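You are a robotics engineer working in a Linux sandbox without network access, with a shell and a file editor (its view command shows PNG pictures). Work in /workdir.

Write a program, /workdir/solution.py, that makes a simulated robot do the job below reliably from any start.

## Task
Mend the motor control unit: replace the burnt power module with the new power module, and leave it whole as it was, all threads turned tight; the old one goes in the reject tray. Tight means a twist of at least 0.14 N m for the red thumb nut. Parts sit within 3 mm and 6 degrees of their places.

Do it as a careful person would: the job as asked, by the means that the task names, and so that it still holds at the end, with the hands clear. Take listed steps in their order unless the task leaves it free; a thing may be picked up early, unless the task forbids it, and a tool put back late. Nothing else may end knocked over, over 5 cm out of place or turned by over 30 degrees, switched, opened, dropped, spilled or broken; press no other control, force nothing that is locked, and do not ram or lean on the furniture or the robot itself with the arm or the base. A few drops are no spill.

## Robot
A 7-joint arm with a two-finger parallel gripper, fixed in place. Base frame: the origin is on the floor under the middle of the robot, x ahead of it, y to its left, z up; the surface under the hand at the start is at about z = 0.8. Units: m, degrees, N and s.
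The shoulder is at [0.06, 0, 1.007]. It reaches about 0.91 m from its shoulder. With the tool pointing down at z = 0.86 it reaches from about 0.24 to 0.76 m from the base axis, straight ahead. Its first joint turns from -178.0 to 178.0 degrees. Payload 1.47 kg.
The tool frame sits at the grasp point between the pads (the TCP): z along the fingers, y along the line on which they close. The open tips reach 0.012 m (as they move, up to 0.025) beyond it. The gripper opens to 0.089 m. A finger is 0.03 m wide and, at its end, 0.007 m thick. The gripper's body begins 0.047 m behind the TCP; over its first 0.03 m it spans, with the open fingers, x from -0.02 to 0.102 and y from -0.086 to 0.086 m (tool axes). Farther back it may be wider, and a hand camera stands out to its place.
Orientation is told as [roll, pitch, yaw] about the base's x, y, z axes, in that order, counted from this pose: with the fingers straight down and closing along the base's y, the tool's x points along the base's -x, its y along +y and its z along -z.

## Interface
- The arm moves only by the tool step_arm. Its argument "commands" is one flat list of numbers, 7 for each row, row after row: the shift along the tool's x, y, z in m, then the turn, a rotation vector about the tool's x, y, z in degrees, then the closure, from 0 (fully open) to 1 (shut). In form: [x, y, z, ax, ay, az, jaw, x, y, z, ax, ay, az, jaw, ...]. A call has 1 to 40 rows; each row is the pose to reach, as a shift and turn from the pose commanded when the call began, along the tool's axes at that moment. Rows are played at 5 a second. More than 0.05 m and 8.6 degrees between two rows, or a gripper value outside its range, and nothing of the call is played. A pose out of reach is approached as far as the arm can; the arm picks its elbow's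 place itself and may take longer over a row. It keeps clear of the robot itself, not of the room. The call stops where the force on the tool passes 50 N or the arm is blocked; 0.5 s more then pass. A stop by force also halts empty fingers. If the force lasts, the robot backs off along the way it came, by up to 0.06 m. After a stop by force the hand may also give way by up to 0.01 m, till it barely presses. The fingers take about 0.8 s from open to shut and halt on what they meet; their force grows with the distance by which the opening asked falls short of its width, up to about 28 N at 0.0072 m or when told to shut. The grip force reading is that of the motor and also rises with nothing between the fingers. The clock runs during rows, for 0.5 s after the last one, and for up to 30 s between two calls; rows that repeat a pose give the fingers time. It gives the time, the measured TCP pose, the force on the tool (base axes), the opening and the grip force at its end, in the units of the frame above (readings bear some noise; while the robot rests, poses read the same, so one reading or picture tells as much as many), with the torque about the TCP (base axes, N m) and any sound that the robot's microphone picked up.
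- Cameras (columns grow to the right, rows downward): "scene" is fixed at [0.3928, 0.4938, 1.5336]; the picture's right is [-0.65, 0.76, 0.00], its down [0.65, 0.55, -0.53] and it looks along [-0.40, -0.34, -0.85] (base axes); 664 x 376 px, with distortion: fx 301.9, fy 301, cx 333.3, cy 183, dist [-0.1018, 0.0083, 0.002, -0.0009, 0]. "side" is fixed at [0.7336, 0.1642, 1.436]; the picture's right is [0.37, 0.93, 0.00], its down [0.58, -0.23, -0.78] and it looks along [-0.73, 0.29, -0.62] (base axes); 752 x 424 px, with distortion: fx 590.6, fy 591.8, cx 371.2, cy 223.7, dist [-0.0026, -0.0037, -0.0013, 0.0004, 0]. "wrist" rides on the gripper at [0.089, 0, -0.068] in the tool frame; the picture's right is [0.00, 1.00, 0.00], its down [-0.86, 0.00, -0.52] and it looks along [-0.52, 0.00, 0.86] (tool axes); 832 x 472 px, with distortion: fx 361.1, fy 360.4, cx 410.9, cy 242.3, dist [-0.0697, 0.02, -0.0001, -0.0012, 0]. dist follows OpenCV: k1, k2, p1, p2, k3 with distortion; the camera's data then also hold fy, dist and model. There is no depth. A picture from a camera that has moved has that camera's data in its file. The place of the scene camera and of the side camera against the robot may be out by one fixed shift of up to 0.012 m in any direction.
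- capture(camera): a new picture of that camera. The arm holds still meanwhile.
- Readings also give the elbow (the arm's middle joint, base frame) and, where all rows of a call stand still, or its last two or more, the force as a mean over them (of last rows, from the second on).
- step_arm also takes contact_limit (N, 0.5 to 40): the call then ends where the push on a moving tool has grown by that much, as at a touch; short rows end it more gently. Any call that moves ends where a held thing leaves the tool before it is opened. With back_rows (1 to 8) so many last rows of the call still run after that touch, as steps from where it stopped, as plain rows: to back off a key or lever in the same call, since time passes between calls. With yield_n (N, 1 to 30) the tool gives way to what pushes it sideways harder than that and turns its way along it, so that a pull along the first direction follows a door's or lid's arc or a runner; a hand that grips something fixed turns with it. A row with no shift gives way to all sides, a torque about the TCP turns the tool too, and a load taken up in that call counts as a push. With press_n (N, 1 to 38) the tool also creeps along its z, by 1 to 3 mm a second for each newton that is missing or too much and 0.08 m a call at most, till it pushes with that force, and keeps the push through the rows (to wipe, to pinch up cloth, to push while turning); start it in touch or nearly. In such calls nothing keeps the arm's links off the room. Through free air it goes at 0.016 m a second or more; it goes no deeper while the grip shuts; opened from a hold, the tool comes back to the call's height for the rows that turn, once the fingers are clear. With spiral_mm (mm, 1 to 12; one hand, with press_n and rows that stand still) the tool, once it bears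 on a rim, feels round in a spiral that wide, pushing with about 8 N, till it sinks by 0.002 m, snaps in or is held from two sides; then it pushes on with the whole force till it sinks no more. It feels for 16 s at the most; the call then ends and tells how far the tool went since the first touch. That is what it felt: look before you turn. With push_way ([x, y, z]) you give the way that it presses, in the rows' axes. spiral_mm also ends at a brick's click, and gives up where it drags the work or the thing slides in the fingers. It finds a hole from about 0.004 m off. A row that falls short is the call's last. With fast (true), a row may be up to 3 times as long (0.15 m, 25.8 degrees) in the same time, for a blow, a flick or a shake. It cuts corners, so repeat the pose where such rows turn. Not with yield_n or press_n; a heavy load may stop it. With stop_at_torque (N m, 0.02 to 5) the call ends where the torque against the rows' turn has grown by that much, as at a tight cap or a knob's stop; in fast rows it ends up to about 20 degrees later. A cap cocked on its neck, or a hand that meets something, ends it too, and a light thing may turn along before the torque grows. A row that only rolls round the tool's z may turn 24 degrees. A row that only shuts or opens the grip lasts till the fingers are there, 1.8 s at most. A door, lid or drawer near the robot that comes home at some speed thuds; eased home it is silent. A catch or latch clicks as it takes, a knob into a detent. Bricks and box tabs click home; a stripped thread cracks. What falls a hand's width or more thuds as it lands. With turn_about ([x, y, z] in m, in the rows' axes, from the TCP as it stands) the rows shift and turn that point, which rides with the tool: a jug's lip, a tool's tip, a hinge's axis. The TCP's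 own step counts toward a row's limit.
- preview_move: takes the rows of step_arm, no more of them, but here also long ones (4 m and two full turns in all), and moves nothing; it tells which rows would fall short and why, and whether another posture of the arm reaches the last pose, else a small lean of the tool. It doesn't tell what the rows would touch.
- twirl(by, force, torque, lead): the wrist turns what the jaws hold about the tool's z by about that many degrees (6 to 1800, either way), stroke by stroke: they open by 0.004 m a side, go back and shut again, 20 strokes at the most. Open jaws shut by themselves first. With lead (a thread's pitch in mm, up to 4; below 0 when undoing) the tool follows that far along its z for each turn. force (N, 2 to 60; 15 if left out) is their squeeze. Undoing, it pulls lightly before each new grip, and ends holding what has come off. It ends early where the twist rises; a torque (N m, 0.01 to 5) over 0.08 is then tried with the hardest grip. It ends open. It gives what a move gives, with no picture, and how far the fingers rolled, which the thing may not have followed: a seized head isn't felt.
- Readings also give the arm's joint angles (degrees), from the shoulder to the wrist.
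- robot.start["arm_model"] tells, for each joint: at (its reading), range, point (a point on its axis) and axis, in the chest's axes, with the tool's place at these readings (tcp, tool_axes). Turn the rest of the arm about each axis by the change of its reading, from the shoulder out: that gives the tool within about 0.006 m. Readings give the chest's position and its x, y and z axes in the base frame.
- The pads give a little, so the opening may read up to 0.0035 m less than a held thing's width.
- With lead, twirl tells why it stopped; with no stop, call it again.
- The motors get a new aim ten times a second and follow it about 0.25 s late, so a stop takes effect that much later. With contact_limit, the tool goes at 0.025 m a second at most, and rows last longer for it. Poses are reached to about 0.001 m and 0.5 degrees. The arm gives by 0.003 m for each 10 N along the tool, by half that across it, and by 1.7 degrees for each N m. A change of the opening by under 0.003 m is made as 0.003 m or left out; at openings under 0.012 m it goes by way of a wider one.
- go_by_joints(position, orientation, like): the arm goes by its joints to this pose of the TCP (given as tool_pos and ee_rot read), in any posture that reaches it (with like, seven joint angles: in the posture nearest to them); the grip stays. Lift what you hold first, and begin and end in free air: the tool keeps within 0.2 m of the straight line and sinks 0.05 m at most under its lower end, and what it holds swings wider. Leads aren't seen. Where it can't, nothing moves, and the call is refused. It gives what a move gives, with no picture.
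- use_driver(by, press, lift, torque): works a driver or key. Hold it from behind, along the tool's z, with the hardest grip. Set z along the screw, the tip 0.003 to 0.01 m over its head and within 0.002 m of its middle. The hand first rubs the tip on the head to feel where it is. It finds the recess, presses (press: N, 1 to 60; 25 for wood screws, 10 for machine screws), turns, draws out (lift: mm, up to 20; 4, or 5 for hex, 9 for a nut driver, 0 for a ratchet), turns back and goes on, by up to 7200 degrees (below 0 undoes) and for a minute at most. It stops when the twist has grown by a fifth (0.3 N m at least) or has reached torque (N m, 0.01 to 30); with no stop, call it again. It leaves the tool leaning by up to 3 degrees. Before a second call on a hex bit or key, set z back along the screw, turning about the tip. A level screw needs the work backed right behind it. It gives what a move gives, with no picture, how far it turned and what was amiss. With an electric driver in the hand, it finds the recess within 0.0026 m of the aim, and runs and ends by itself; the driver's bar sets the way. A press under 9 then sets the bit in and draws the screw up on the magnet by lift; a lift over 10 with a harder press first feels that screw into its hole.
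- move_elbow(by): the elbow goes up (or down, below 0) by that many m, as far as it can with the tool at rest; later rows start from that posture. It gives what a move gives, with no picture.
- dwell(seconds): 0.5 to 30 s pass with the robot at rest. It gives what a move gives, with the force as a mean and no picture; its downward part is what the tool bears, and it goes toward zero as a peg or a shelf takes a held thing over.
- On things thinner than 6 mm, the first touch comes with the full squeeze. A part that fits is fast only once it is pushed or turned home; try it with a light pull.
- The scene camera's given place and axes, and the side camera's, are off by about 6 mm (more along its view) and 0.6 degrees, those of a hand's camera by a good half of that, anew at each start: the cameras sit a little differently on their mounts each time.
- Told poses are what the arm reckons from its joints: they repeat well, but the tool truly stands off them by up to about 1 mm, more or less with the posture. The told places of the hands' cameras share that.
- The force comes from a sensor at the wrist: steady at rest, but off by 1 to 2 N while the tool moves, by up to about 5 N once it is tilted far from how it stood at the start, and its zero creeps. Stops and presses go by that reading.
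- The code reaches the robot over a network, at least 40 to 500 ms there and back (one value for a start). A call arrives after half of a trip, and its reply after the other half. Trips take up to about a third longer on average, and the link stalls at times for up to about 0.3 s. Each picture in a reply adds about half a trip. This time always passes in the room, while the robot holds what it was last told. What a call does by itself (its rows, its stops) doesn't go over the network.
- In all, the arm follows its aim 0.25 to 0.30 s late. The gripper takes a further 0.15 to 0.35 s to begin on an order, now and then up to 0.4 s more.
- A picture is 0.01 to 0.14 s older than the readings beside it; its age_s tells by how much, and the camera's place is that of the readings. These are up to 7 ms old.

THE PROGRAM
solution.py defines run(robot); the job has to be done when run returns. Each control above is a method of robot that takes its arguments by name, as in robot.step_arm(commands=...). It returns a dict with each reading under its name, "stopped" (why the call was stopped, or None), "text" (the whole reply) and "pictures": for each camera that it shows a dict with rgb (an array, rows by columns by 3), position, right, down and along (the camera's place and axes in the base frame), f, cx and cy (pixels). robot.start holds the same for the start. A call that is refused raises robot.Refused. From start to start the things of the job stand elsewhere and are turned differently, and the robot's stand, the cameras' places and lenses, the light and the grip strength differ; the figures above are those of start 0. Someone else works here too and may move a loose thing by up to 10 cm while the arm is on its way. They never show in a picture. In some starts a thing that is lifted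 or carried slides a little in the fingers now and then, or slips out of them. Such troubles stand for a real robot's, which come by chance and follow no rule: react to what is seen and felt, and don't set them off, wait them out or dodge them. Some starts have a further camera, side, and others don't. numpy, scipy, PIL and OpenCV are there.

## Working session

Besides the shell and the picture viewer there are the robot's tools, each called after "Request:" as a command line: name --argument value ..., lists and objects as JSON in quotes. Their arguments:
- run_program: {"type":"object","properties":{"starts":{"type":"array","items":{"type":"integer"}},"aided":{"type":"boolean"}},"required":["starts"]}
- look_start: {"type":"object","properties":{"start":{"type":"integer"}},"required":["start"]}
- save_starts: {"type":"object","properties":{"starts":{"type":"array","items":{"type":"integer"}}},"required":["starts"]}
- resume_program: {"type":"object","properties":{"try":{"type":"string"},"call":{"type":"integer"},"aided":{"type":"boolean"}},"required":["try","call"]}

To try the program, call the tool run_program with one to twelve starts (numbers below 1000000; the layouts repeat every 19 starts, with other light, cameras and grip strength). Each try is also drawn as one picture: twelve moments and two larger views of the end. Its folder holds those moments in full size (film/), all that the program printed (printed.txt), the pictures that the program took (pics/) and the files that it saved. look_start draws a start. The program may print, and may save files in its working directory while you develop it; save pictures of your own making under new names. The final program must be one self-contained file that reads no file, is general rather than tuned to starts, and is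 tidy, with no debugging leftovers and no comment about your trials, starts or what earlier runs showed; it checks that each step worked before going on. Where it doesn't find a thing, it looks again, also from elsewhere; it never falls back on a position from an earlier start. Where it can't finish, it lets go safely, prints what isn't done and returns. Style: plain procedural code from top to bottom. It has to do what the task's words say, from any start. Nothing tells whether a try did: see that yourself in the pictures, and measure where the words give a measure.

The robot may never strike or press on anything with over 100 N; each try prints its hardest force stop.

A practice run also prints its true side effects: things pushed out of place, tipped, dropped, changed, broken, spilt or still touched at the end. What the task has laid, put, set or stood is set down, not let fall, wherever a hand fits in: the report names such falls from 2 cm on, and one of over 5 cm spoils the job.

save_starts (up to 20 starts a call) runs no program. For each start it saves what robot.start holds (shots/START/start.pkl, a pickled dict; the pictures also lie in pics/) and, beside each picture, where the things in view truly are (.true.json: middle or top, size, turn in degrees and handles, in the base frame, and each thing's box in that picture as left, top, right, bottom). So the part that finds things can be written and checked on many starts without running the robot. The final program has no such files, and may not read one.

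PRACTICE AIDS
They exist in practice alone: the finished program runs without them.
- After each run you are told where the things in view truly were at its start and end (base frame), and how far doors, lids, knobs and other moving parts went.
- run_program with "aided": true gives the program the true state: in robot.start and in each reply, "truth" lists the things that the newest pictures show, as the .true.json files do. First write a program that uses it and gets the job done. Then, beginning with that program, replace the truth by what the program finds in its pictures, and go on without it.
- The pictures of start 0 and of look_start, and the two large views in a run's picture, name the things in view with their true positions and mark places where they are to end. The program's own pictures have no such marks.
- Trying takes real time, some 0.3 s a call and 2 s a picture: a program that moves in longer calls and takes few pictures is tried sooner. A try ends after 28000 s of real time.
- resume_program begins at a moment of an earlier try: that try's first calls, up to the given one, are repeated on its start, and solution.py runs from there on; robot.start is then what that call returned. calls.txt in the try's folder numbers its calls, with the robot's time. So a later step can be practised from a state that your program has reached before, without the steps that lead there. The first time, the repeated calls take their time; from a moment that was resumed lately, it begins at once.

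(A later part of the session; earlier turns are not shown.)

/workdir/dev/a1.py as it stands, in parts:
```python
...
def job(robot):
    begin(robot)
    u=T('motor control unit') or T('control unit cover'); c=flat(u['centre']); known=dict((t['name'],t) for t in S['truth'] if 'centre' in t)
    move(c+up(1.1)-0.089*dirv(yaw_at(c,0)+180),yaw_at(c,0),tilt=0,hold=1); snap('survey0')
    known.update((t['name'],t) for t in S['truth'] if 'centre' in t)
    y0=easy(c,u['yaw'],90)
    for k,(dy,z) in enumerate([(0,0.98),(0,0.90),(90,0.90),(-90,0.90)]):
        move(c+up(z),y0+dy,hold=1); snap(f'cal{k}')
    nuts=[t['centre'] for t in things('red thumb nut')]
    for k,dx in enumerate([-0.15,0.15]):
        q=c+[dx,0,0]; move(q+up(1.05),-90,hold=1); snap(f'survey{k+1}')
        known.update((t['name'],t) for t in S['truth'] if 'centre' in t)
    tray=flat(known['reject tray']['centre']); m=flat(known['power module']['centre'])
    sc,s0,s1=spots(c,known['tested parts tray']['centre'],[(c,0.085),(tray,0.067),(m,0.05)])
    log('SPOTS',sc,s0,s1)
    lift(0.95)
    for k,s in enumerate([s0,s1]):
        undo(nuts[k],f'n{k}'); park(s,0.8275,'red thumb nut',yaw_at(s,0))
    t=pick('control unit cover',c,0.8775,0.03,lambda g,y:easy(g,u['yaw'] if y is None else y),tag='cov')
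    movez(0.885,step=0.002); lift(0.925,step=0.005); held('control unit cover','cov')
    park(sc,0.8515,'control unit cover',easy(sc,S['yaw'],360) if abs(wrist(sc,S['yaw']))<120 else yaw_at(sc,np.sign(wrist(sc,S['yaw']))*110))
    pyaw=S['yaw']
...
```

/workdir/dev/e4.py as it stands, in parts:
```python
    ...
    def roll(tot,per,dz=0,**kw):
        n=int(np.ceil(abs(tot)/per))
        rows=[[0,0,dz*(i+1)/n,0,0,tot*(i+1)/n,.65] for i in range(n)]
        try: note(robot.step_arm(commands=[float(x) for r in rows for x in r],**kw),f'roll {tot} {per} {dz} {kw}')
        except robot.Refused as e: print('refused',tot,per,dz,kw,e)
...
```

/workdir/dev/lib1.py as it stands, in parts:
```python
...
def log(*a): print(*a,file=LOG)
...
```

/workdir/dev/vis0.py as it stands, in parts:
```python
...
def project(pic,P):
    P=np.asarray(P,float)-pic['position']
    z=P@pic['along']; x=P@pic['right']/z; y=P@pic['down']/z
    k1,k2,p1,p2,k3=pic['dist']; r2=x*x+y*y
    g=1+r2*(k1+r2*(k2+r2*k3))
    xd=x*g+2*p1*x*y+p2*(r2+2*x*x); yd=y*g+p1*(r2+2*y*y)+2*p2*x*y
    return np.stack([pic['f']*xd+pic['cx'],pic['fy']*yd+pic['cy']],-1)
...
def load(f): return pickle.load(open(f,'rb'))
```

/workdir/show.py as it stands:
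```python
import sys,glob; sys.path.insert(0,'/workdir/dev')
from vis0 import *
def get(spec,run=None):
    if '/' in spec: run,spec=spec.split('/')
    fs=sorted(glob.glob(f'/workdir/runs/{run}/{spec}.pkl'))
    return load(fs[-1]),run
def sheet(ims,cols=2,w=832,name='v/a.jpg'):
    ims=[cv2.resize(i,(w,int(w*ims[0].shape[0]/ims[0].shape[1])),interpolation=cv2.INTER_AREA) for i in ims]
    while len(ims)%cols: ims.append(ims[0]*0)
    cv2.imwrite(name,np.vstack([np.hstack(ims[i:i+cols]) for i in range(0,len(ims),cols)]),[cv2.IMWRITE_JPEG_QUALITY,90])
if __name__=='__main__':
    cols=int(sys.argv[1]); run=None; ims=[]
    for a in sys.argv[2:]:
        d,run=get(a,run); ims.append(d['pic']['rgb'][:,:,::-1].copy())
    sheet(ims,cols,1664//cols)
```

View /workdir/v/a.jpg

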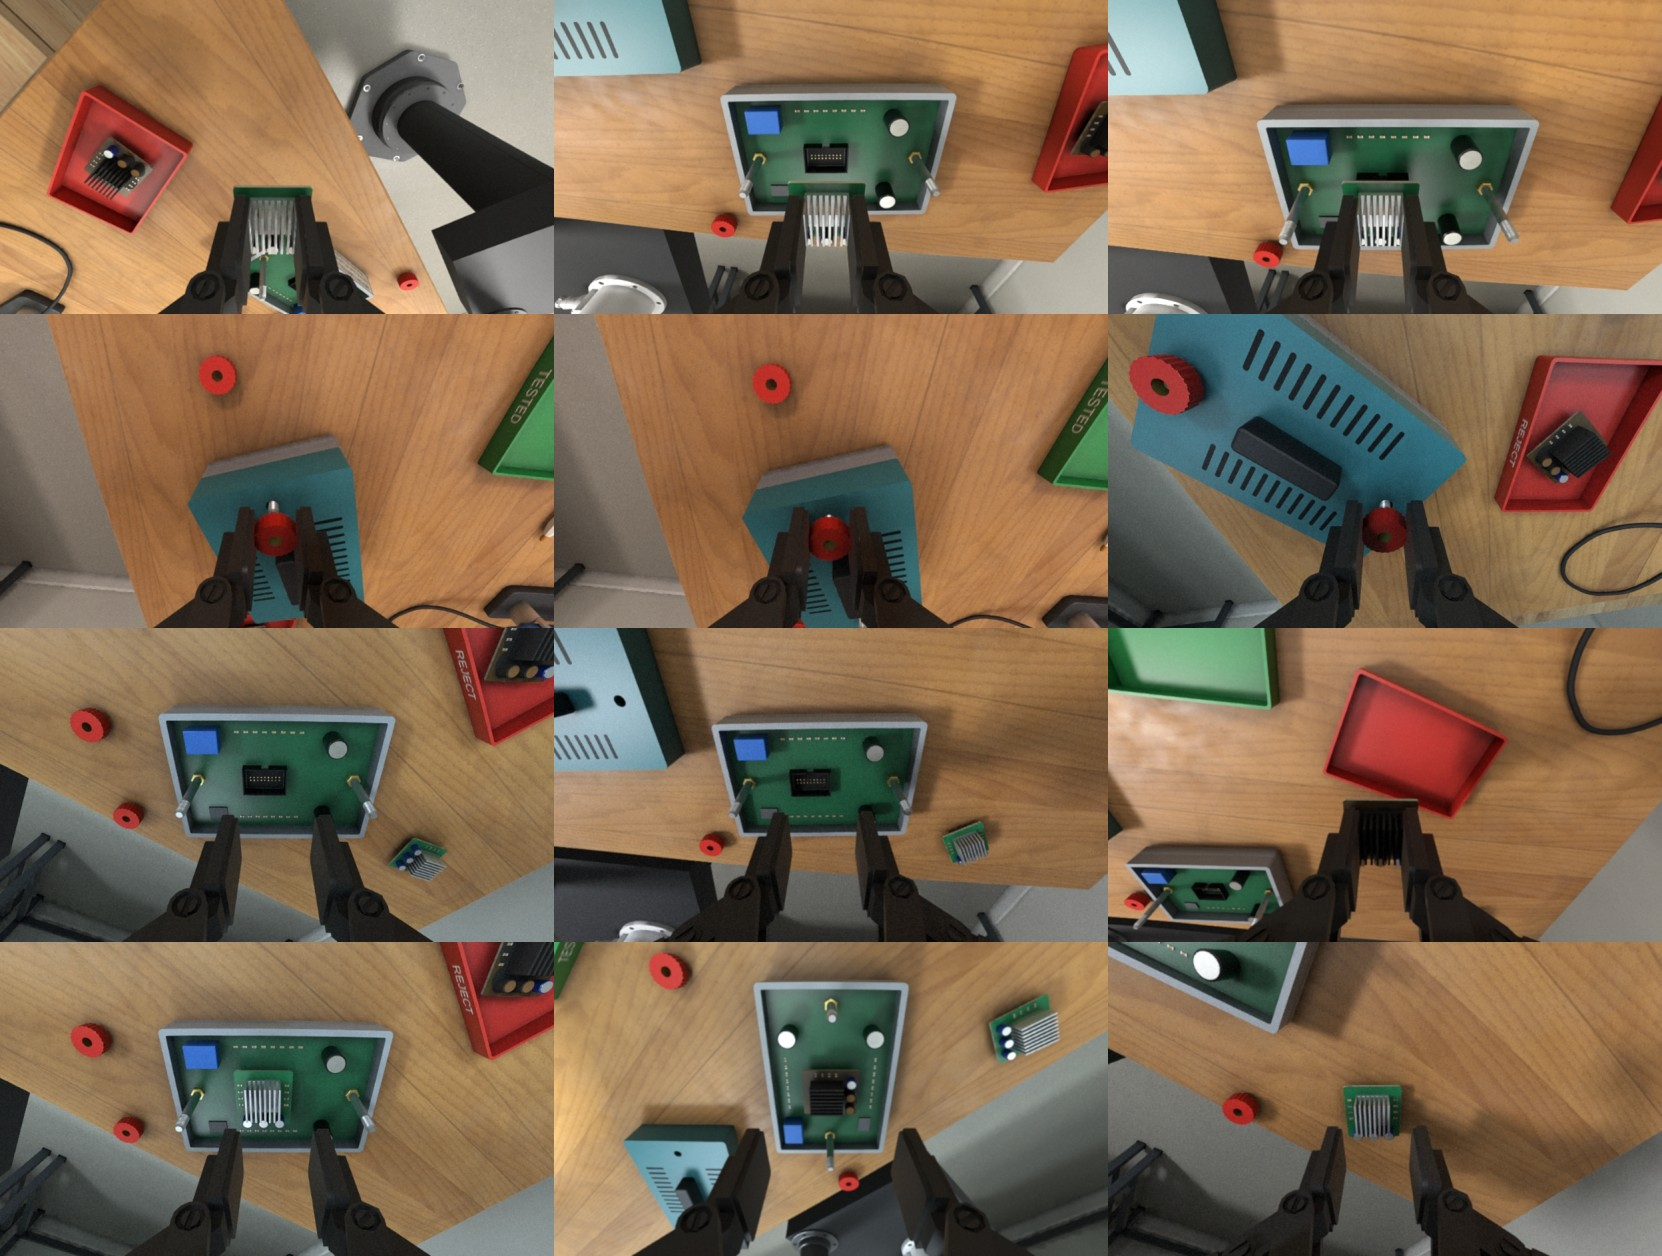

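```bash
cd /workdir && cat > zoom.py <<'EOF'
import sys; sys.path.insert(0,'/workdir/dev'); sys.path.insert(0,'/workdir')
from show import *
def crop(spec,u,v,h,size=416,gain=None):
    d,_=get(spec); im=d['pic']['rgb'][:,:,::-1]
    M=np.array([[size/(2*h),0,-(u-h)*size/(2*h)],[0,size/(2*h),-(v-h)*size/(2*h)]])
    return cv2.warpAffine(im.copy(),M,(size,size),flags=cv2.INTER_CUBIC)
EOF
python - <<'EOF'
import sys; sys.path.insert(0,'/workdir')
from zoom import *
ims=[crop('015_start5/new2_held*',411,320,75),crop('015_start6/new2_held*',411,320,75),crop('015_start8/new_held*',411,320,75),crop('015_start3/new_look*',411,240,65),
crop('015_start1/s0_over',411,320,55),crop('015_start3/s1_over',411,320,55),crop('015_start7/s1_held*',411,305,60),crop('015_start0/s0_held*',411,305,60),
crop('015_start3/sock0',400,230,55),crop('015_start4/new_look*',411,240,65),crop('015_start7/n0_over',411,240,55),crop('015_start8/nut0_look*',411,250,45)]
sheet(ims,4,416)
EOF
```

```text
(no output)
```

View /workdir/v/a.jpg

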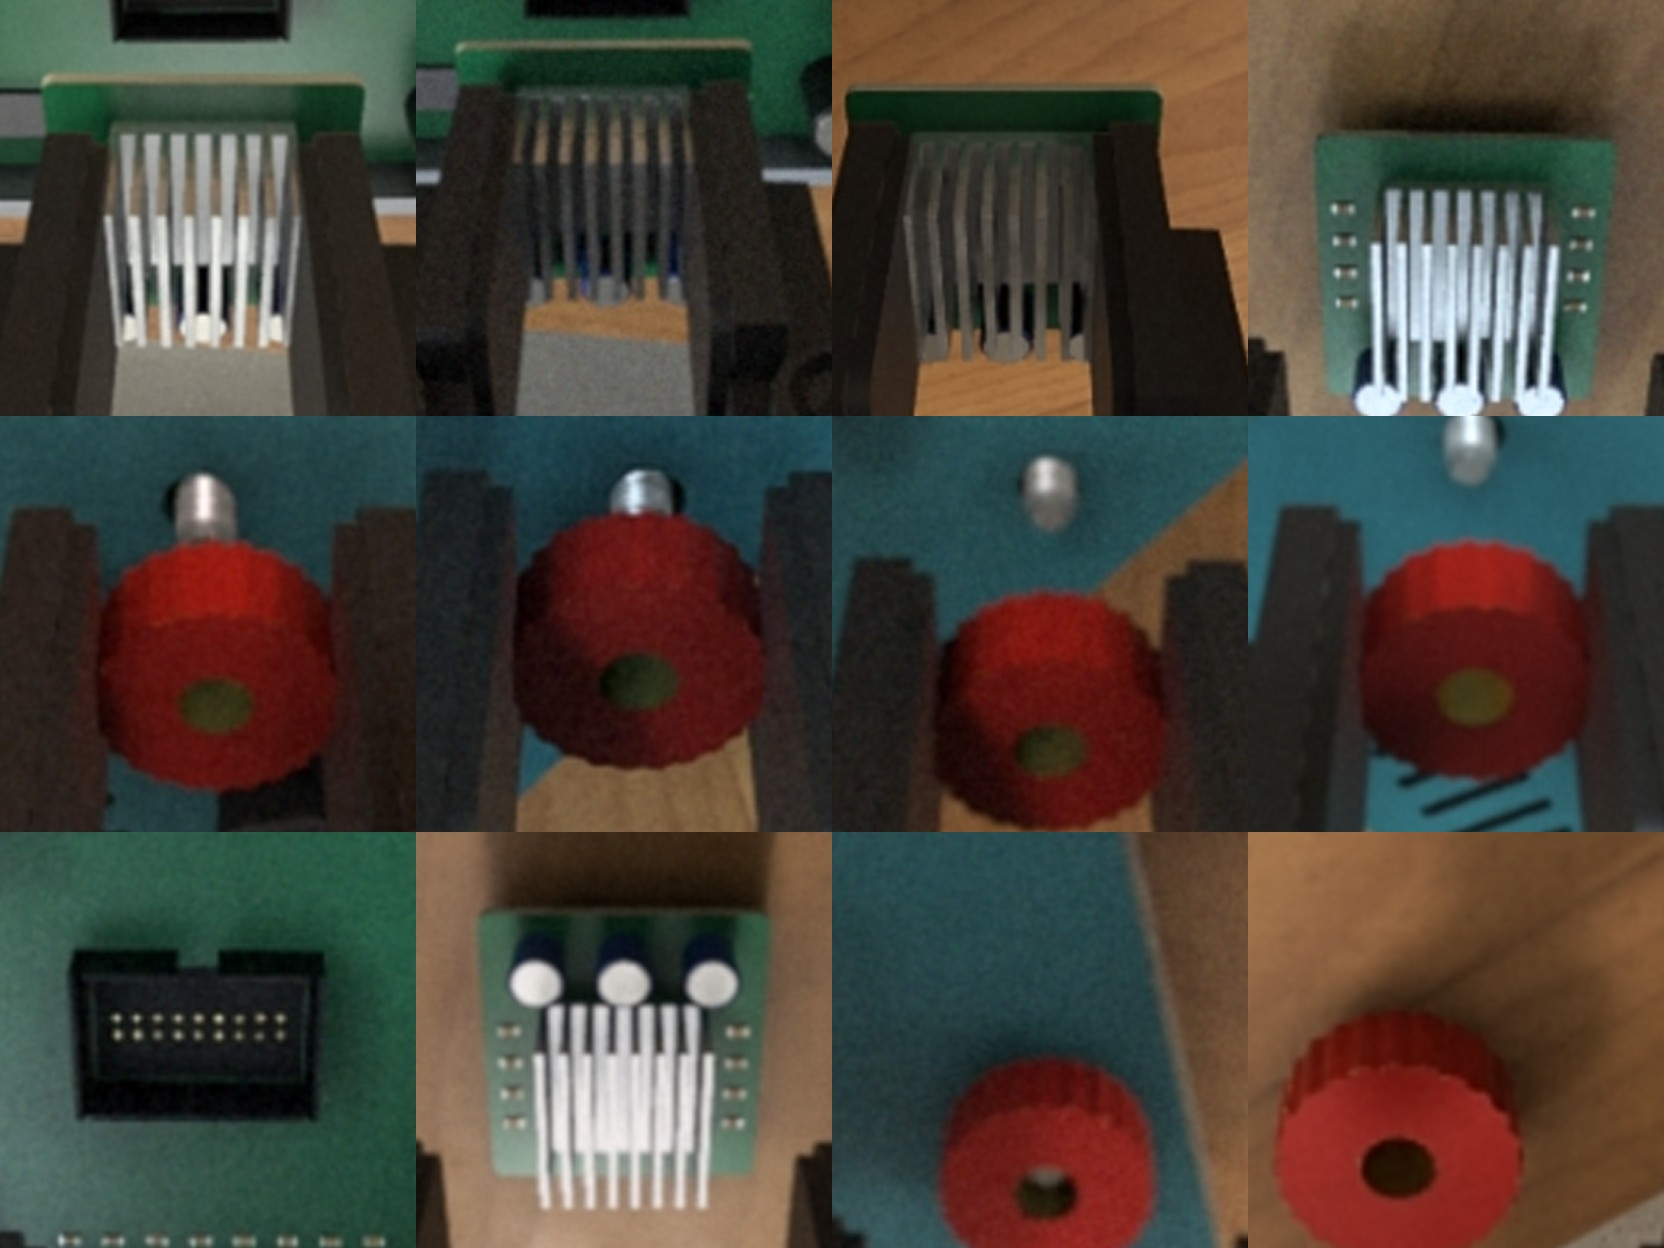

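```bash
cd /workdir && cat > colstat.py <<'EOF'
import sys,glob; sys.path.insert(0,'/workdir/dev')
from vis0 import *
from collections import defaultdict
def at(pic,t,pts,z):
    a=np.radians(t['yaw']); R=np.array([[np.cos(a),-np.sin(a)],[np.sin(a),np.cos(a)]])
    P=np.c_[np.array(pts)@R.T/1000+t['centre'][:2],np.full(len(pts),z)]
    uv=project(pic,P).round().astype(int); ok=(uv[:,0]>2)&(uv[:,0]<829)&(uv[:,1]>2)&(uv[:,1]<280)&((P-pic['position'])@pic['along']>0.05)
    im=pic['_b']; return [im[v,u] for u,v in uv[ok]]
for s in [0,1,3,4,5,6,7,8]:
    D=defaultdict(list)
    for f in glob.glob(f'runs/015_start{s}/*.pkl'):
        d=load(f); pic=d['pic']; pic['_b']=cv2.blur(pic['rgb'],(3,3)).astype(float)
        for t in d['truth'] or []:
            if 'yaw' not in t or 'centre' not in t: continue
            z=t['centre'][2]
            if t['name']=='control unit cover': D['cover']+=at(pic,t,[(x,y) for x in(-55,55) for y in(-30,30)],z+.005)
            if t['name']=='reject tray': D['tray']+=at(pic,t,[(x,y) for x in(-35,35) for y in(-15,15)],.802)
            if t['name']=='tested parts tray': D['gtray']+=at(pic,t,[(0,0)],.802); D['wood']+=at(pic,t,[(-100,-200),(-200,-150),(0,-70)],.8)
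        if 'survey' in f:
            pass
    o=''
    for k,v in D.items():
        L=np.log(np.array(v)+8); a=L[:,0]-L[:,1]; b=L[:,1]-L[:,2]
        o+=f" {k} RG{np.percentile(a,[10,50,90]).round(2).tolist()} GB{np.percentile(b,[10,50,90]).round(2).tolist()}".replace(', ',' ')
    print(s,o)
EOF
python colstat.py
```

```text
0  cover RG[-0.68 -0.54 -0.4] GB[-0.1 -0.08 -0.07] tray RG[0.7 0.94 1.1] GB[0.05 0.08 0.11] gtray RG[-0.66 -0.58 -0.57] GB[0.35 0.35 0.41] wood RG[0.15 0.18 0.2] GB[0.21 0.31 0.35]
1  cover RG[-0.56 -0.4 -0.23] GB[-0.04 -0.03 -0.01] tray RG[0.87 1.11 1.21] GB[0.06 0.11 0.16] gtray RG[-0.73 -0.69 -0.61] GB[0.51 0.56 0.58] wood RG[0.31 0.32 0.34] GB[0.31 0.35 0.38]
3  cover RG[-0.7 -0.53 -0.43] GB[-0.12 -0.11 -0.09] gtray RG[-0.85 -0.84 -0.83] GB[0.46 0.47 0.48] wood RG[0.15 0.17 0.18] GB[0.23 0.28 0.32] tray RG[0.47 0.84 1.06] GB[-0.03 0.01 0.07]
4  cover RG[-0.68 -0.44 -0.2] GB[-0.08 -0.06 -0.04] gtray RG[-0.77 -0.42 -0.4] GB[0.29 0.3 0.51] wood RG[-0.25 0.24 0.3] GB[-0.04 0.25 0.38] tray RG[0.89 0.96 1.17] GB[0.04 0.06 0.11]
5  cover RG[-0.64 -0.44 -0.21] GB[-0.05 -0.04 -0.02] gtray RG[-0.69 -0.64 -0.58] GB[0.44 0.48 0.51] wood RG[-0.16 0.26 0.27] GB[-0.01 0.33 0.4] tray RG[0.61 1.06 1.17] GB[0.07 0.13 0.18]
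6  cover RG[-0.71 -0.48 -0.22] GB[-0.11 -0.09 -0.06] tray RG[0.0 1.01 1.11] GB[0.0 0.05 0.09] gtray RG[-0.84 -0.79 -0.35] GB[0.22 0.5 0.52] wood RG[-0.38 0.21 0.24] GB[-0.05 0.26 0.35]Traceback (most recent call last):
  File "/workdir/colstat.py", line 23, in <module>
    L=np.log(np.array(v)+8); a=L[:,0]-L[:,1]; b=L[:,1]-L[:,2]
                               ~^^^^^
IndexError: too many indices for array: array is 1-dimensional, but 2 were indexed
```

```bash
cd /workdir && python - <<'EOF'
import sys; sys.path.insert(0,'/workdir')
from show import *
ims=[]
for spec in ['015_start1/nut0_look*','015_start5/new_held*','015_start3/sock0','015_start8/open0']:
    d,_=get(spec); im=d['pic']['rgb']; L=np.log(cv2.GaussianBlur(im.astype(np.float32),(0,0),1)+8)
    a=L[...,0]-L[...,1]; b=L[...,1]-L[...,2]
    cm=lambda x,lo,hi: cv2.applyColorMap((np.clip((x-lo)/(hi-lo),0,1)*255).astype(np.uint8),cv2.COLORMAP_TURBO)
    ims+=[im[:,:,::-1].copy(),cm(a,-1.2,1.2),cm(b,-0.6,0.8)]
    w=(a>0.12)&(a<0.75)&(b>0.15)
    print(spec,np.percentile(a[w],[1,10,50,90,99]).round(2),np.percentile(b[w],[1,10,50,90,99]).round(2))
sheet(ims,3,554)
d,_=get('015_start5/new_held*'); im=d['pic']['rgb']; L=np.log(im[10:60,10:60].mean((0,1))+8); print('cabinet',L[0]-L[1],L[1]-L[2],np.exp(L))
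EOF
```

```text
015_start1/nut0_look* [0.16 0.28 0.34 0.37 0.39] [0.16 0.27 0.36 0.44 0.48]
015_start5/new_held* [0.16 0.22 0.28 0.32 0.39] [0.2  0.29 0.38 0.44 0.47]
015_start3/sock0 [0.14 0.17 0.2  0.23 0.28] [0.22 0.26 0.33 0.39 0.42]
015_start8/open0 [0.15 0.24 0.31 0.38 0.41] [0.17 0.26 0.41 0.51 0.54]
cabinet 0.18438940330637088 0.2881301880664342 [144.2216 119.9364  89.912 ]
```

View /workdir/v/a.jpg

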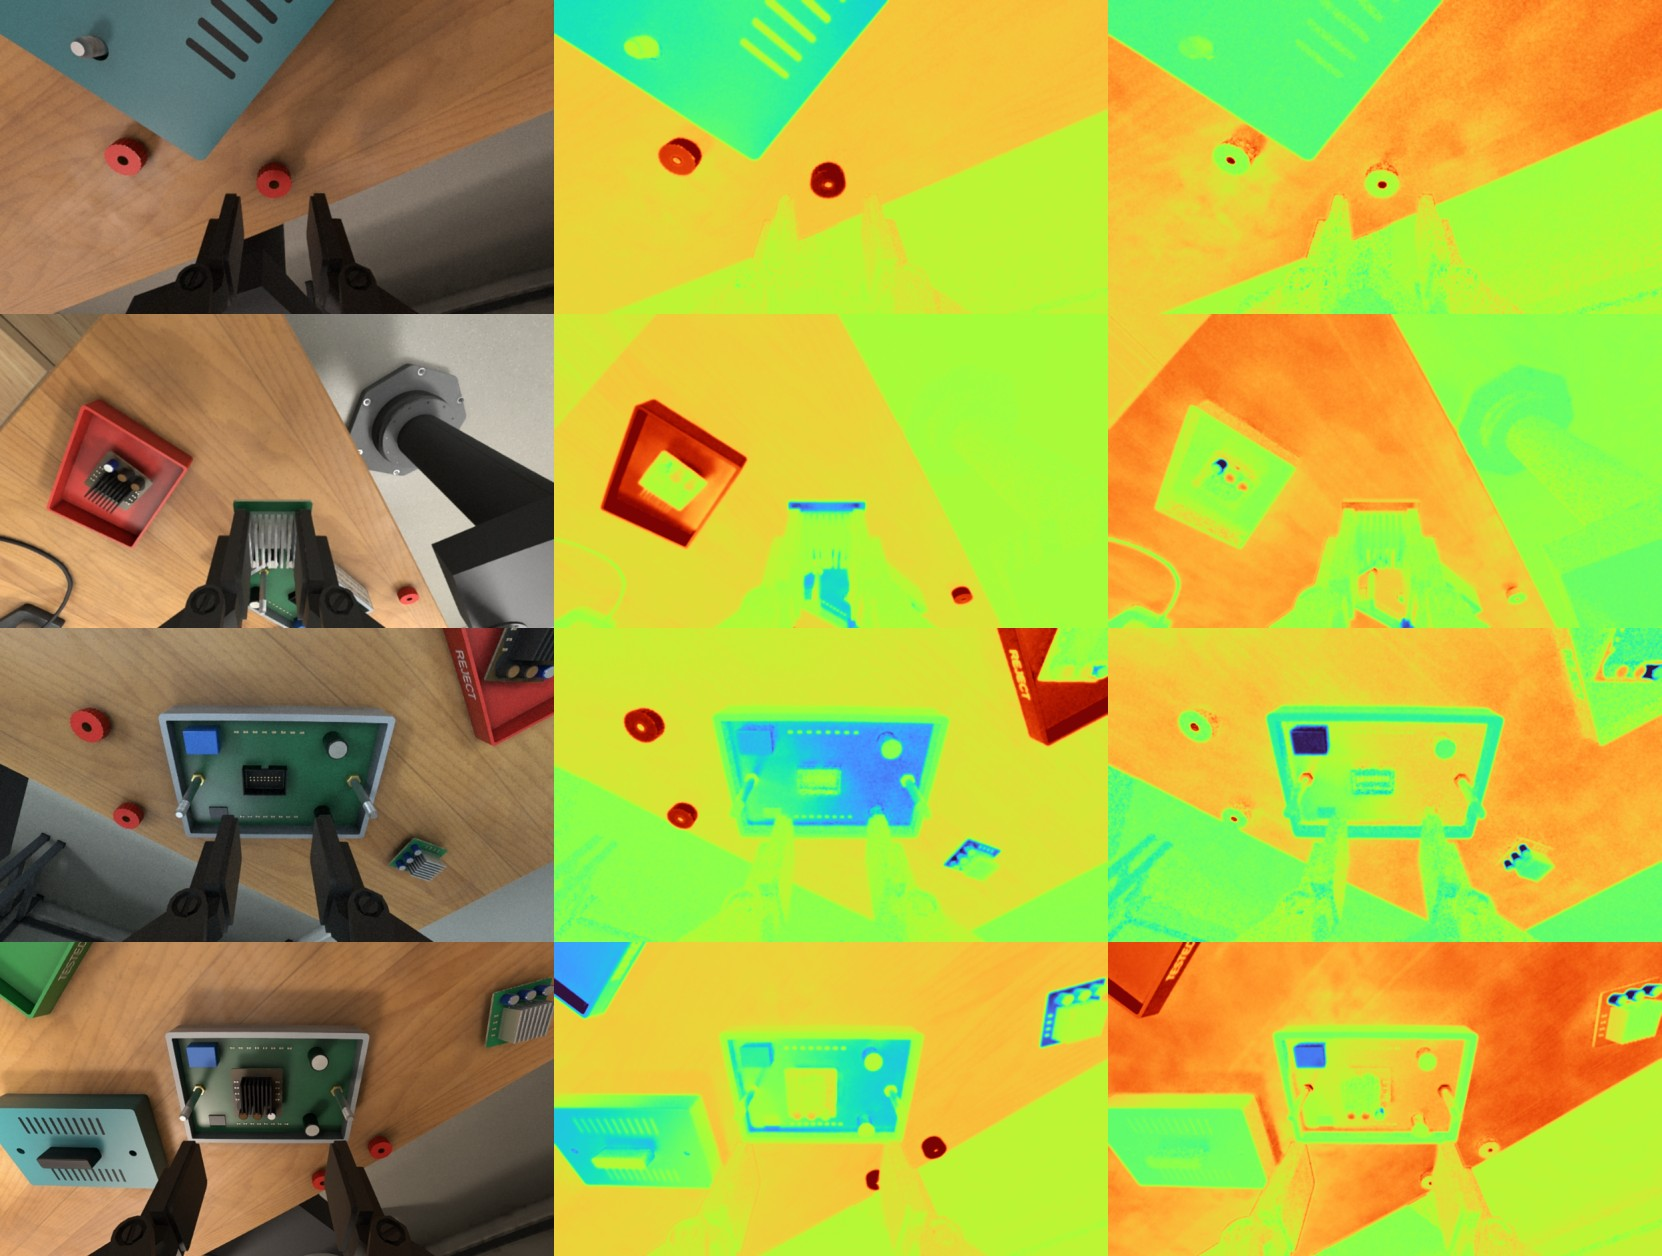

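```bash
mkdir -p /workdir/src && cd /workdir && cat > src/1_head.py <<'EOF'
"""Swap the burnt power module of the motor control unit for the new one and close the unit again."""
import cv2
import numpy as np
from scipy.optimize import least_squares
from scipy.spatial.transform import Rotation

MM = 0.001
BENCH = 0.8                      # height of the work surface
SHOULDER = np.array([0.06, 0.0, 1.007])
TOOL_DOWN = np.diag([-1.0, 1.0, -1.0])
UP = np.array([0.0, 0.0, 1.0])

state = {}                       # the robot, its last reply, the commanded pose, the camera correction


# ---------------------------------------------------------------- geometry
# A pose is a 4 x 4 matrix. Angles are in degrees.

def wrap(angle, period=360):
    return (angle + period / 2) % period - period / 2


def heading(yaw):
    return np.array([np.cos(np.radians(yaw)), np.sin(np.radians(yaw)), 0.0])


def turn(vector):
    return Rotation.from_rotvec(vector, degrees=True).as_matrix()


def make_pose(position, axes=np.eye(3)):
    pose = np.eye(4)
    pose[:3, :3], pose[:3, 3] = axes, position
    return pose


def upright(place, z, yaw):
    return make_pose([place[0], place[1], z], turn(yaw * UP))


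def nudged(pose, change):
    """The pose shifted along and turned about its own axes."""
    return pose @ make_pose(change[:3], turn(change[3:6]))


def apply(pose, points):
    return np.asarray(points) @ pose[:3, :3].T + pose[:3, 3]


def yaw_of(pose):
    return np.degrees(np.arctan2(pose[1, 0], pose[0, 0]))


def tilt_of(pose):
    return np.degrees(np.arccos(np.clip(pose[2, 2], -1, 1)))


def gap(a, b):
    """Level distance between two points."""
    return np.hypot(a[0] - b[0], a[1] - b[1])


EOF
cat > src/2_shapes.py <<'EOF'
# ---------------------------------------------------------------- the parts
# Colours are (log red/green, log green/blue, log brightness), which hardly change with the light.
# A shape is a stack of coloured prisms, to find a part, and a set of edges, to measure it.
# Sizes are given in mm, from the middle of the part's underside.

WOOD = (0.28, 0.38, 0.0)
RED, TEAL, DARK_TEAL = (1.1, 0.08, -0.5), (-0.5, -0.07, -0.1), (-0.5, 0.0, -0.9)
GREEN, BLUE, BROWN = (-0.6, 0.3, -0.5), (-0.4, -0.7, -0.5), (0.15, 0.2, -0.7)
GREY, DARK_GREY, BLACK = (0.0, 0.0, 0.2), (0.05, 0.05, -0.4), (0.0, 0.0, -1.4)
REDDER, GREENER, DARKER = (1.0, 0, 0), (-1.0, 0, 0), (0, 0, -0.7)


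def box(x0, x1, y0, y1):
    return np.array([[x0, y0], [x1, y0], [x1, y1], [x0, y1]], float)


def disc(x, y, radius, corners=32):
    angles = np.arange(corners) * 2 * np.pi / corners
    return np.c_[x + radius * np.cos(angles), y + radius * np.sin(angles)]


def edges(outline, z, contrast, facing=0, margin=0.0, spacing=2.0):
    """Rows of point, direction, facing and the colour contrast of inside over outside.

    With facing 1 a point counts only where the wall on it faces the camera, with -1 only where it doesn't.
    """
    rows = []
    for a, b in zip(outline, np.roll(outline, -1, axis=0)):
        length = np.linalg.norm(b - a)
        way = (b - a) / length
        count = max(1, round((length - 2 * margin) / spacing))
        for k in range(count):
            point = a + way * (length / 2 + (k - (count - 1) / 2) * spacing)
            rows.append([*point * MM, z * MM, *way, 0, facing * way[1], -facing * way[0], 0, *contrast])
    return np.array(rows)


def shape(name, prisms, rims, plane, period, blockers=()):
    outline = prisms[0][0] * MM
    return dict(name=name, prisms=prisms, edges=np.vstack(rims), plane=plane * MM, period=period,
                outline=outline, radius=np.linalg.norm(outline, axis=1).max(),
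                blockers=[np.array(b).reshape(3, 2) * MM for b in blockers])


def module_shape(name, board, sink, cap_side, cap_top, contrast):
    plate = box(-19, 19, -21, 21)
    prisms = [(plate, 7.4, 9, board, board)]
    prisms += [(disc(x, -15.5, 3.15), 9, 17.5, cap_top, cap_side) for x in (-11, 0, 11)]
    prisms += [(box(-11.25, 11.25, -9, 15), 9, 24.5, sink, sink)]
    return shape(name, prisms, [edges(plate, 9, contrast, margin=2, spacing=1.5)], 9, 360,
                 [(-12.5, 12.5, -10, 16, 9.5, 25), (-15, 15, -19.5, -11.5, 9.5, 18.5)])


CASE = box(-70, 70, -48, 48)
SLOTS = [box(x - 1.2, x + 1.2, y - 8.75, y + 8.75) for x in range(-35, 36, 7) for y in (-30, 30)]
COVER = shape('cover',
              [(CASE, 0, 26, TEAL, DARK_TEAL)] + [(slot, 26, 26, BLACK, BLACK) for slot in SLOTS]
              + [(box(-24, 24, -6, 6), 26, 42, BLACK, BLACK)],
              [edges(slot, 26, DARKER, margin=1, spacing=5) for slot in SLOTS], 26, 180,
              [(-25, 25, -7, 7, 27, 43)])
UNIT = shape('unit',
             [(CASE, 0, 26, GREY, DARK_GREY), (box(-66, 66, -44, 44), 26, 26, GREEN, GREEN),
              (box(-56, -36, 23, 38), 26, 26, BLUE, BLUE)]
             + [(disc(36, y, 6), 26, 32, GREY, BLACK) for y in (-30, 30)],
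             [edges(CASE, 26, (0, -1.2, 0.4), margin=6, spacing=3),
              edges(box(-66, 66, -44, 44), 26, DARKER, margin=3, spacing=3)], 26, 360)
MODULE = module_shape('new module', GREEN, GREY, BLUE, GREY, GREENER)
BURNT = module_shape('burnt module', BROWN, BLACK, BLACK, BROWN, (-0.7, 0, -0.4))
NUT = shape('nut',
            [(disc(0, 0, 11), 0, 12, RED, RED), (disc(0, 0, 3.2), 12, 12, BROWN, BROWN)],
            [edges(disc(0, 0, 10.8, 48), 0, REDDER, 1), edges(disc(0, 0, 10.8, 48), 12, REDDER, -1),
             edges(disc(0, 0, 3.2, 20), 12, GREENER)], 12, 0)
STUD = shape('stud', [(disc(0, 0, 3), 0, 7, GREY, GREY)],
             [edges(disc(0, 0, 2.8, 24), 6.3, (1.0, 0, 0.2), -1)], 7, 0)
TRAY = shape('reject tray', [(box(-55, 55, -38, 38), 0, 16, RED, RED)],
             [edges(box(-55, 55, -38, 38), z, REDDER, side, margin=5, spacing=4) for z, side in ((0, 1), (16, -1))],
             8, 180)


EOF
cat > src/3_vision.py <<'EOF'
# ---------------------------------------------------------------- pictures

def make_view(picture, tool=None, opening=0.0):
    """A picture with its colour features, its camera's pose and, for the hand camera, the fingers in its way."""
    logs = np.log(cv2.GaussianBlur(picture['rgb'].astype(np.float32), (0, 0), 0.8) + 8)
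    colours = np.dstack([logs[..., 0] - logs[..., 1], logs[..., 1] - logs[..., 2], logs.mean(axis=2)])
    axes = Rotation.from_matrix(np.c_[picture['right'], picture['down'], picture['along']]).as_matrix()
    view = dict(colours=colours, told=make_pose(picture['position'], axes), tool=tool, fingers=[],
                focal=np.array([picture['f'], picture.get('fy', picture['f'])]),
                centre=np.array([picture['cx'], picture['cy']]), dist=picture.get('dist', [0] * 5))
    view['camera'] = view['told']
    if tool is not None:
        view['camera'] = nudged(view['told'], state.get('correction', np.zeros(6)))
        half, tip = opening / 2, np.interp(opening, [0.035, 0.065, 0.089], [0.0255, 0.022, 0.014])
        for side in (-1, 1):
            for inner, outer, front in ((0, 0.009, tip), (0.002, 0.016, tip - 0.017), (-0.002, 0.05, tip - 0.042)):
                span = sorted([side * (half + inner), side * (half + outer)])
                view['fingers'].append(np.array([[-0.016, 0.016], span, [-0.08, front]]))
    return view


def project(view, points, camera=None):
    local = apply(np.linalg.inv(view['camera'] if camera is None else camera), points)
    depth = np.maximum(local[..., 2], 1e-3)
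    x, y = np.clip(local[..., 0] / depth, -1.6, 1.6), np.clip(local[..., 1] / depth, -1.6, 1.6)
    k1, k2, p1, p2, k3 = view['dist']
    r2 = x * x + y * y
    gain = 1 + r2 * (k1 + r2 * (k2 + r2 * k3))
    return np.stack([x * gain + 2 * p1 * x * y + p2 * (r2 + 2 * x * x),
                     y * gain + p1 * (r2 + 2 * y * y) + 2 * p2 * x * y], -1) * view['focal'] + view['centre']


def blocked(points, eye, boxes):
    """Which points have one of the boxes between them and the eye."""
    hidden = np.zeros(points.shape[:-1], bool)
    for bounds in boxes:
        low, high = [(bounds[:, k] - points) / (eye - points + 1e-12) for k in (0, 1)]
        enter, leave = np.minimum(low, high).max(-1), np.maximum(low, high).min(-1)
        hidden |= (enter < leave) & (leave > 0) & (enter < 1)
    return hidden


def in_sight(view, points):
    pixels = project(view, points)
    rows, columns = view['colours'].shape[:2]
    seen = ((pixels > 3) & (pixels < [columns - 4, rows - 4])).all(-1)
    if view['fingers']:
        to_tool = np.linalg.inv(view['tool'])
        seen &= ~blocked(apply(to_tool, points), apply(to_tool, view['camera'][:3, 3]), view['fingers'])
    return seen


def sample(view, pixels):
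    pixels = pixels.astype(np.float32)
    return cv2.remap(view['colours'], pixels[..., 0], pixels[..., 1], cv2.INTER_LINEAR, borderMode=cv2.BORDER_REPLICATE)


def level_grid(middle, z, cells, cell):
    steps = np.arange(-cells, cells + 1) * cell
    xs, ys = np.meshgrid(middle[0] + steps, middle[1] + steps)
    return np.dstack([xs, ys, np.full_like(xs, z)])


def from_above(view, grid):
    """The picture's colours on a level grid, and which cells it shows."""
    return sample(view, project(view, grid)), in_sight(view, grid)


def draw(part, pose, eye, cells, cell):
    """The part as the eye sees it, cast onto its own main plane."""
    image = np.full((4 * cells + 2, 4 * cells + 2, 3), WOOD, np.float32)
    plane = pose[2, 3] + part['plane']

    def cast(outline, z):
        points = apply(pose, np.c_[outline, np.full(len(outline), z)] * MM)
        points = eye + (points - eye) * (plane - eye[2]) / (points[:, 2:] - eye[2])
        return np.round((((points[:, :2] - pose[:2, 3]) / cell + cells) * 2 + 0.5) * 16).astype(np.int32)

    for outline, bottom, top, top_colour, side_colour in part['prisms']:
        lid = cast(outline, top)
        if top > bottom:
            cv2.fillConvexPoly(image, cv2.convexHull(np.vstack([lid, cast(outline, bottom)])), side_colour, shift=4)
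        cv2.fillConvexPoly(image, lid, top_colour, shift=4)
    return cv2.resize(image, (2 * cells + 1, 2 * cells + 1), interpolation=cv2.INTER_AREA)


def match(view, part, near, z, reach, yaws=None):
    """Best likeness (up to 1) and rough pose of the part standing at height z within reach of a place."""
    cell = part['radius'] / 36 if part['radius'] < 0.06 else 1.3 * MM
    cells = round((part['radius'] + 0.004) / cell)
    slack = int(np.ceil(reach / cell))
    grid = level_grid(near, z + part['plane'], cells + slack, cell)
    image, seen = from_above(view, grid)
    if seen.mean() < 0.2:
        return 0.0, upright(near, z, 0)
    image[~seen] = np.median(image[seen], axis=0)
    weights = np.float32([1.0, 0.7, 0.25])
    image = cv2.GaussianBlur(image * weights, (0, 0), 0.7)

    def attempt(yaw):
        template = draw(part, upright(near, z, yaw), view['camera'][:3, 3], cells, cell)
        scores = cv2.matchTemplate(image, cv2.GaussianBlur(template * weights, (0, 0), 0.7), cv2.TM_CCOEFF_NORMED)
        _, score, _, (column, row) = cv2.minMaxLoc(scores)
        return score, yaw, column, row

    if yaws is None:
        yaws = np.arange(0, max(part['period'], 1), 6)
    best = max(map(attempt, yaws))
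    if part['period']:
        best = max(map(attempt, best[1] + np.arange(-4.5, 5, 1.5)))
    score, yaw, column, row = best
    return score, upright(grid[row + cells, column + cells], z, yaw)


def find_edges(view, part, pose, reach):
    """Where the part's edges truly lie, within reach (pixels) of where the pose puts them.

    Gives the part's points, their pixels, the edge normals and the number of points in sight.
    """
    table = part['edges']
    eye = apply(np.linalg.inv(pose), view['camera'][:3, 3])
    table = table[(np.sum((eye - table[:, :3]) * table[:, 6:9], axis=1) >= 0)
                  & ~blocked(table[:, :3], eye, part['blockers']) & in_sight(view, apply(pose, table[:, :3]))]
    if len(table) == 0:
        return np.zeros((0, 3)), np.zeros((0, 2)), np.zeros((0, 2)), 0
    pixels = project(view, apply(pose, table[:, :3]))
    along = project(view, apply(pose, table[:, :3] + 1e-4 * table[:, 3:6])) - pixels
    along /= np.linalg.norm(along, axis=1, keepdims=True) + 1e-9
    outward = along[:, ::-1] * [-1, 1]
    steps = np.arange(-reach - 1.5, reach + 1.6, 0.5)
    line = pixels[:, None] + steps[:, None] * outward[:, None]
    profile = sum(sample(view, line + k * along[:, None]) for k in (-1, 0, 1)) / 3
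    profile = np.einsum('nsc,nc->ns', profile, table[:, 9:])
    drop, steps = profile[:, :-4] - profile[:, 4:], steps[2:-2]
    peaks = (drop[:, 1:-1] >= drop[:, :-2]) & (drop[:, 1:-1] > drop[:, 2:])
    best = np.argmax(peaks * drop[:, 1:-1] * np.exp(-0.5 * (steps[1:-1] / reach) ** 2), axis=1)
    index = np.arange(len(table))
    before, peak, after = [drop[index, best + k] for k in range(3)]
    shift = steps[best + 1] + 0.25 * (before - after) / np.minimum(before - 2 * peak + after, -1e-6)
    good = peaks[index, best] & (peak > 0.08)
    return table[good, :3], (pixels + shift[:, None] * outward)[good], outward[good], len(table)


def misses(view, found, pose, camera=None):
    points, pixels, normals, _ = found
    return np.sum((project(view, apply(pose, points), camera) - pixels) * normals, axis=1)


def fit(views, part, pose, spread, reaches=(5, 3, 2)):
    """Fit the part's edges to the pictures. spread is the doubt in each shift (m) and turn (degrees).

    Gives the pose and the share of the edge points in sight that lie on an edge of the picture.
    """
    spread = np.array(spread, float)
    free = np.flatnonzero(spread)
    values, share = np.zeros(len(free)), 0.0

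    def moved(scaled):
        change = np.zeros(6)
        change[free] = scaled * spread[free]
        return nudged(pose, change)

    def errors(scaled):
        return np.concatenate([misses(v, f, moved(scaled)) for v, f in zip(views, found)] + [0.5 * scaled])

    for reach in reaches:
        found = [find_edges(view, part, moved(values), reach) for view in views]
        if sum(len(f[0]) for f in found) < 6:
            return pose, 0.0
        result = least_squares(errors, values, loss='cauchy', f_scale=reach / 4, max_nfev=15)
        values = result.x
        share = np.sum(np.abs(result.fun[:-len(free)]) < 1.2) / sum(f[3] for f in found)
    return moved(values), share


def standing(part, doubt=0.004):
    """The spread of a part that stands flat at a known height."""
    return [doubt, doubt, 0, 0, 0, 3 if part['period'] else 0]


def calibrate(views, poses):
    """Find how the hand camera truly sits on its mount, from several views of the cover."""
    found = [find_edges(view, COVER, pose, 2) for view, pose in zip(views, poses)]
    first = upright(poses[0][:3, 3], BENCH + 0.026, yaw_of(poses[0]))
    spread = np.array([0.004] * 3 + [0.4] * 3 + [0.01, 0.01, 2])

    def unpack(scaled):
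        values = scaled * spread
        return values[:6], nudged(first, [values[6], values[7], 0, 0, 0, values[8]])

    def errors(scaled):
        correction, cover = unpack(scaled)
        return np.concatenate([misses(v, f, cover, nudged(v['told'], correction)) for v, f in zip(views, found)]
                              + [3 * scaled])

    result = least_squares(errors, np.zeros(9), loss='soft_l1', f_scale=2)
    return (*unpack(result.x), np.median(np.abs(result.fun)))


EOF
cat > tv.py <<'EOF'
import sys,glob,pickle,time; sys.path.insert(0,'/workdir')
for f in ['1_head','2_shapes','3_vision']: exec(open(f'/workdir/src/{f}.py').read())
from show import sheet
def L(f):
    d=pickle.load(open(f,'rb')); r=d['r']
    tool=make_pose(r['tool_pos'],Rotation.from_euler('xyz',r['ee_rot'],degrees=True).as_matrix()@TOOL_DOWN)
    v=make_view(d['pic'],tool,r['gripper_width']); v['rgb']=d['pic']['rgb']; v['truth']=d['truth'] or []; v['file']=f; v['w']=r['gripper_width']
    return v
def tr(v,name): return [t for t in v['truth'] if t['name']==name and 'centre' in t]
def cal(run,verbose=True):
    state.pop('correction',None)
    vs=[L(f'runs/{run}/cal{k}.pkl') for k in range(4)]; t=tr(vs[0],'control unit cover')[0]
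    poses=[];o=''
    for v in vs:
        sc,p=match(v,COVER,np.array(t['centre'])+[0.005,-0.005,0],0.826,0.025,None if not poses else [yaw_of(poses[0])])
        p,sh=fit([v],COVER,p,[.004,.004,.005,.5,.5,2]); poses.append(p); o+=f' {sc:.2f}/{sh:.2f}'
    c,p,e=calibrate(vs,poses); state['correction']=c
    if verbose: print(run,o,np.round(c[:3]*1e3,1),np.round(c[3:],2),'err',np.round((p[:2,3]-t['centre'][:2])*1e3,1),round(wrap(yaw_of(p)-t['yaw'],180),1),'med',round(e,2))
    return p
def overlay(v,part,pose,h=None,size=416):
    c=project(v,apply(pose,[0,0,part['plane']])); 
    if h is None: h=np.abs(project(v,apply(pose,part['edges'][:,:3]))-c).max()*1.25+6
    k=size/(2*h); M=np.array([[k,0,-(c[0]-h)*k],[0,k,-(c[1]-h)*k]])
    im=cv2.warpAffine(v['rgb'][:,:,::-1].copy(),M,(size,size),flags=cv2.INTER_CUBIC)
    for q in project(v,apply(pose,part['edges'][:,:3])): cv2.circle(im,tuple(((q-c+h)*k).round().astype(int)),1,(255,0,255),-1)
    pts,pix,n,_=find_edges(v,part,pose,2)
    for q in pix: cv2.circle(im,tuple(((q-c+h)*k).round().astype(int)),1,(0,255,255),-1)
    return im
RUNS=[f'015_start{s}' for s in (0,1,3,4,5,6,7,8)]
if __name__=='__main__':
    for r in RUNS+['006_start0','006_start2','006_start13']:
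        t0=time.time(); cal(r)
    print(time.time()-t0)
EOF
python tv.py
```

```text
015_start0  0.74/1.00 0.62/1.00 0.58/1.00 0.68/1.00 [-1.8  6.7  3.8] [0.04 0.06 0.06] err [ 0.2 -0.4] 0.1 med 0.35
015_start1  0.76/1.00 0.71/1.00 0.65/1.00 0.66/1.00 [-0.8 -2.1 -1.4] [0.17 0.01 0.02] err [-0.6 -0.3] 0.7 med 0.18
015_start3  0.75/1.00 0.66/1.00 0.64/1.00 0.69/1.00 [-1.7  0.9  4.4] [-0.29  0.2   0.13] err [-0.3  0.8] -0.9 med 0.24
015_start4  0.66/1.00 0.54/1.00 0.71/1.00 0.64/1.00 [ 0.5  5.3 -0.7] [ 0.05 -0.01 -0.01] err [-0.   0.2] -0.2 med 0.36
015_start5  0.75/1.00 0.65/1.00 0.59/1.00 0.68/1.00 [ 0.6 -3.5  4.6] [-0.28  0.02 -0.  ] err [ 0.3 -0.1] 0.2 med 0.24
015_start6  0.68/1.00 0.53/1.00 0.67/0.91 0.62/1.00 [-0.2  5.8 -6. ] [ 0.33  0.02 -0.02] err [-3.  -2.7] 0.7 med 0.6
015_start7  0.73/1.00 0.60/1.00 0.63/0.99 0.69/1.00 [-1.2 -0.5  5.8] [0.06 0.18 0.1 ] err [-0.2  0.2] -1.0 med 0.42
015_start8  0.72/1.00 0.66/1.00 0.74/1.00 0.71/1.00 [ 4.1 -1.3 -0.3] [0.27 0.17 0.05] err [-0.8 -0.9] -0.0 med 0.16
006_start0  0.75/1.00 0.62/1.00 0.57/1.00 0.68/1.00 [-1.4  6.4  3.7] [-0.05 -0.08 -0.  ] err [ 0.3 -0.3] 0.1 med 0.39
006_start2  0.73/1.00 0.65/1.00 0.74/1.00 0.70/1.00 [-0.2  0.8  0.5] [ 0.09 -0.17 -0.08] err [0.9 0.9] -0.9 med 0.24
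006_start13  0.65/1.00 0.49/1.00 0.58/0.52 0.61/1.00 [ 1.7  1.8 -8.5] [ 0.29 -0.09 -0.12] err [-0.7  1. ] -0.7 med 0.67
0.637540340423584
```

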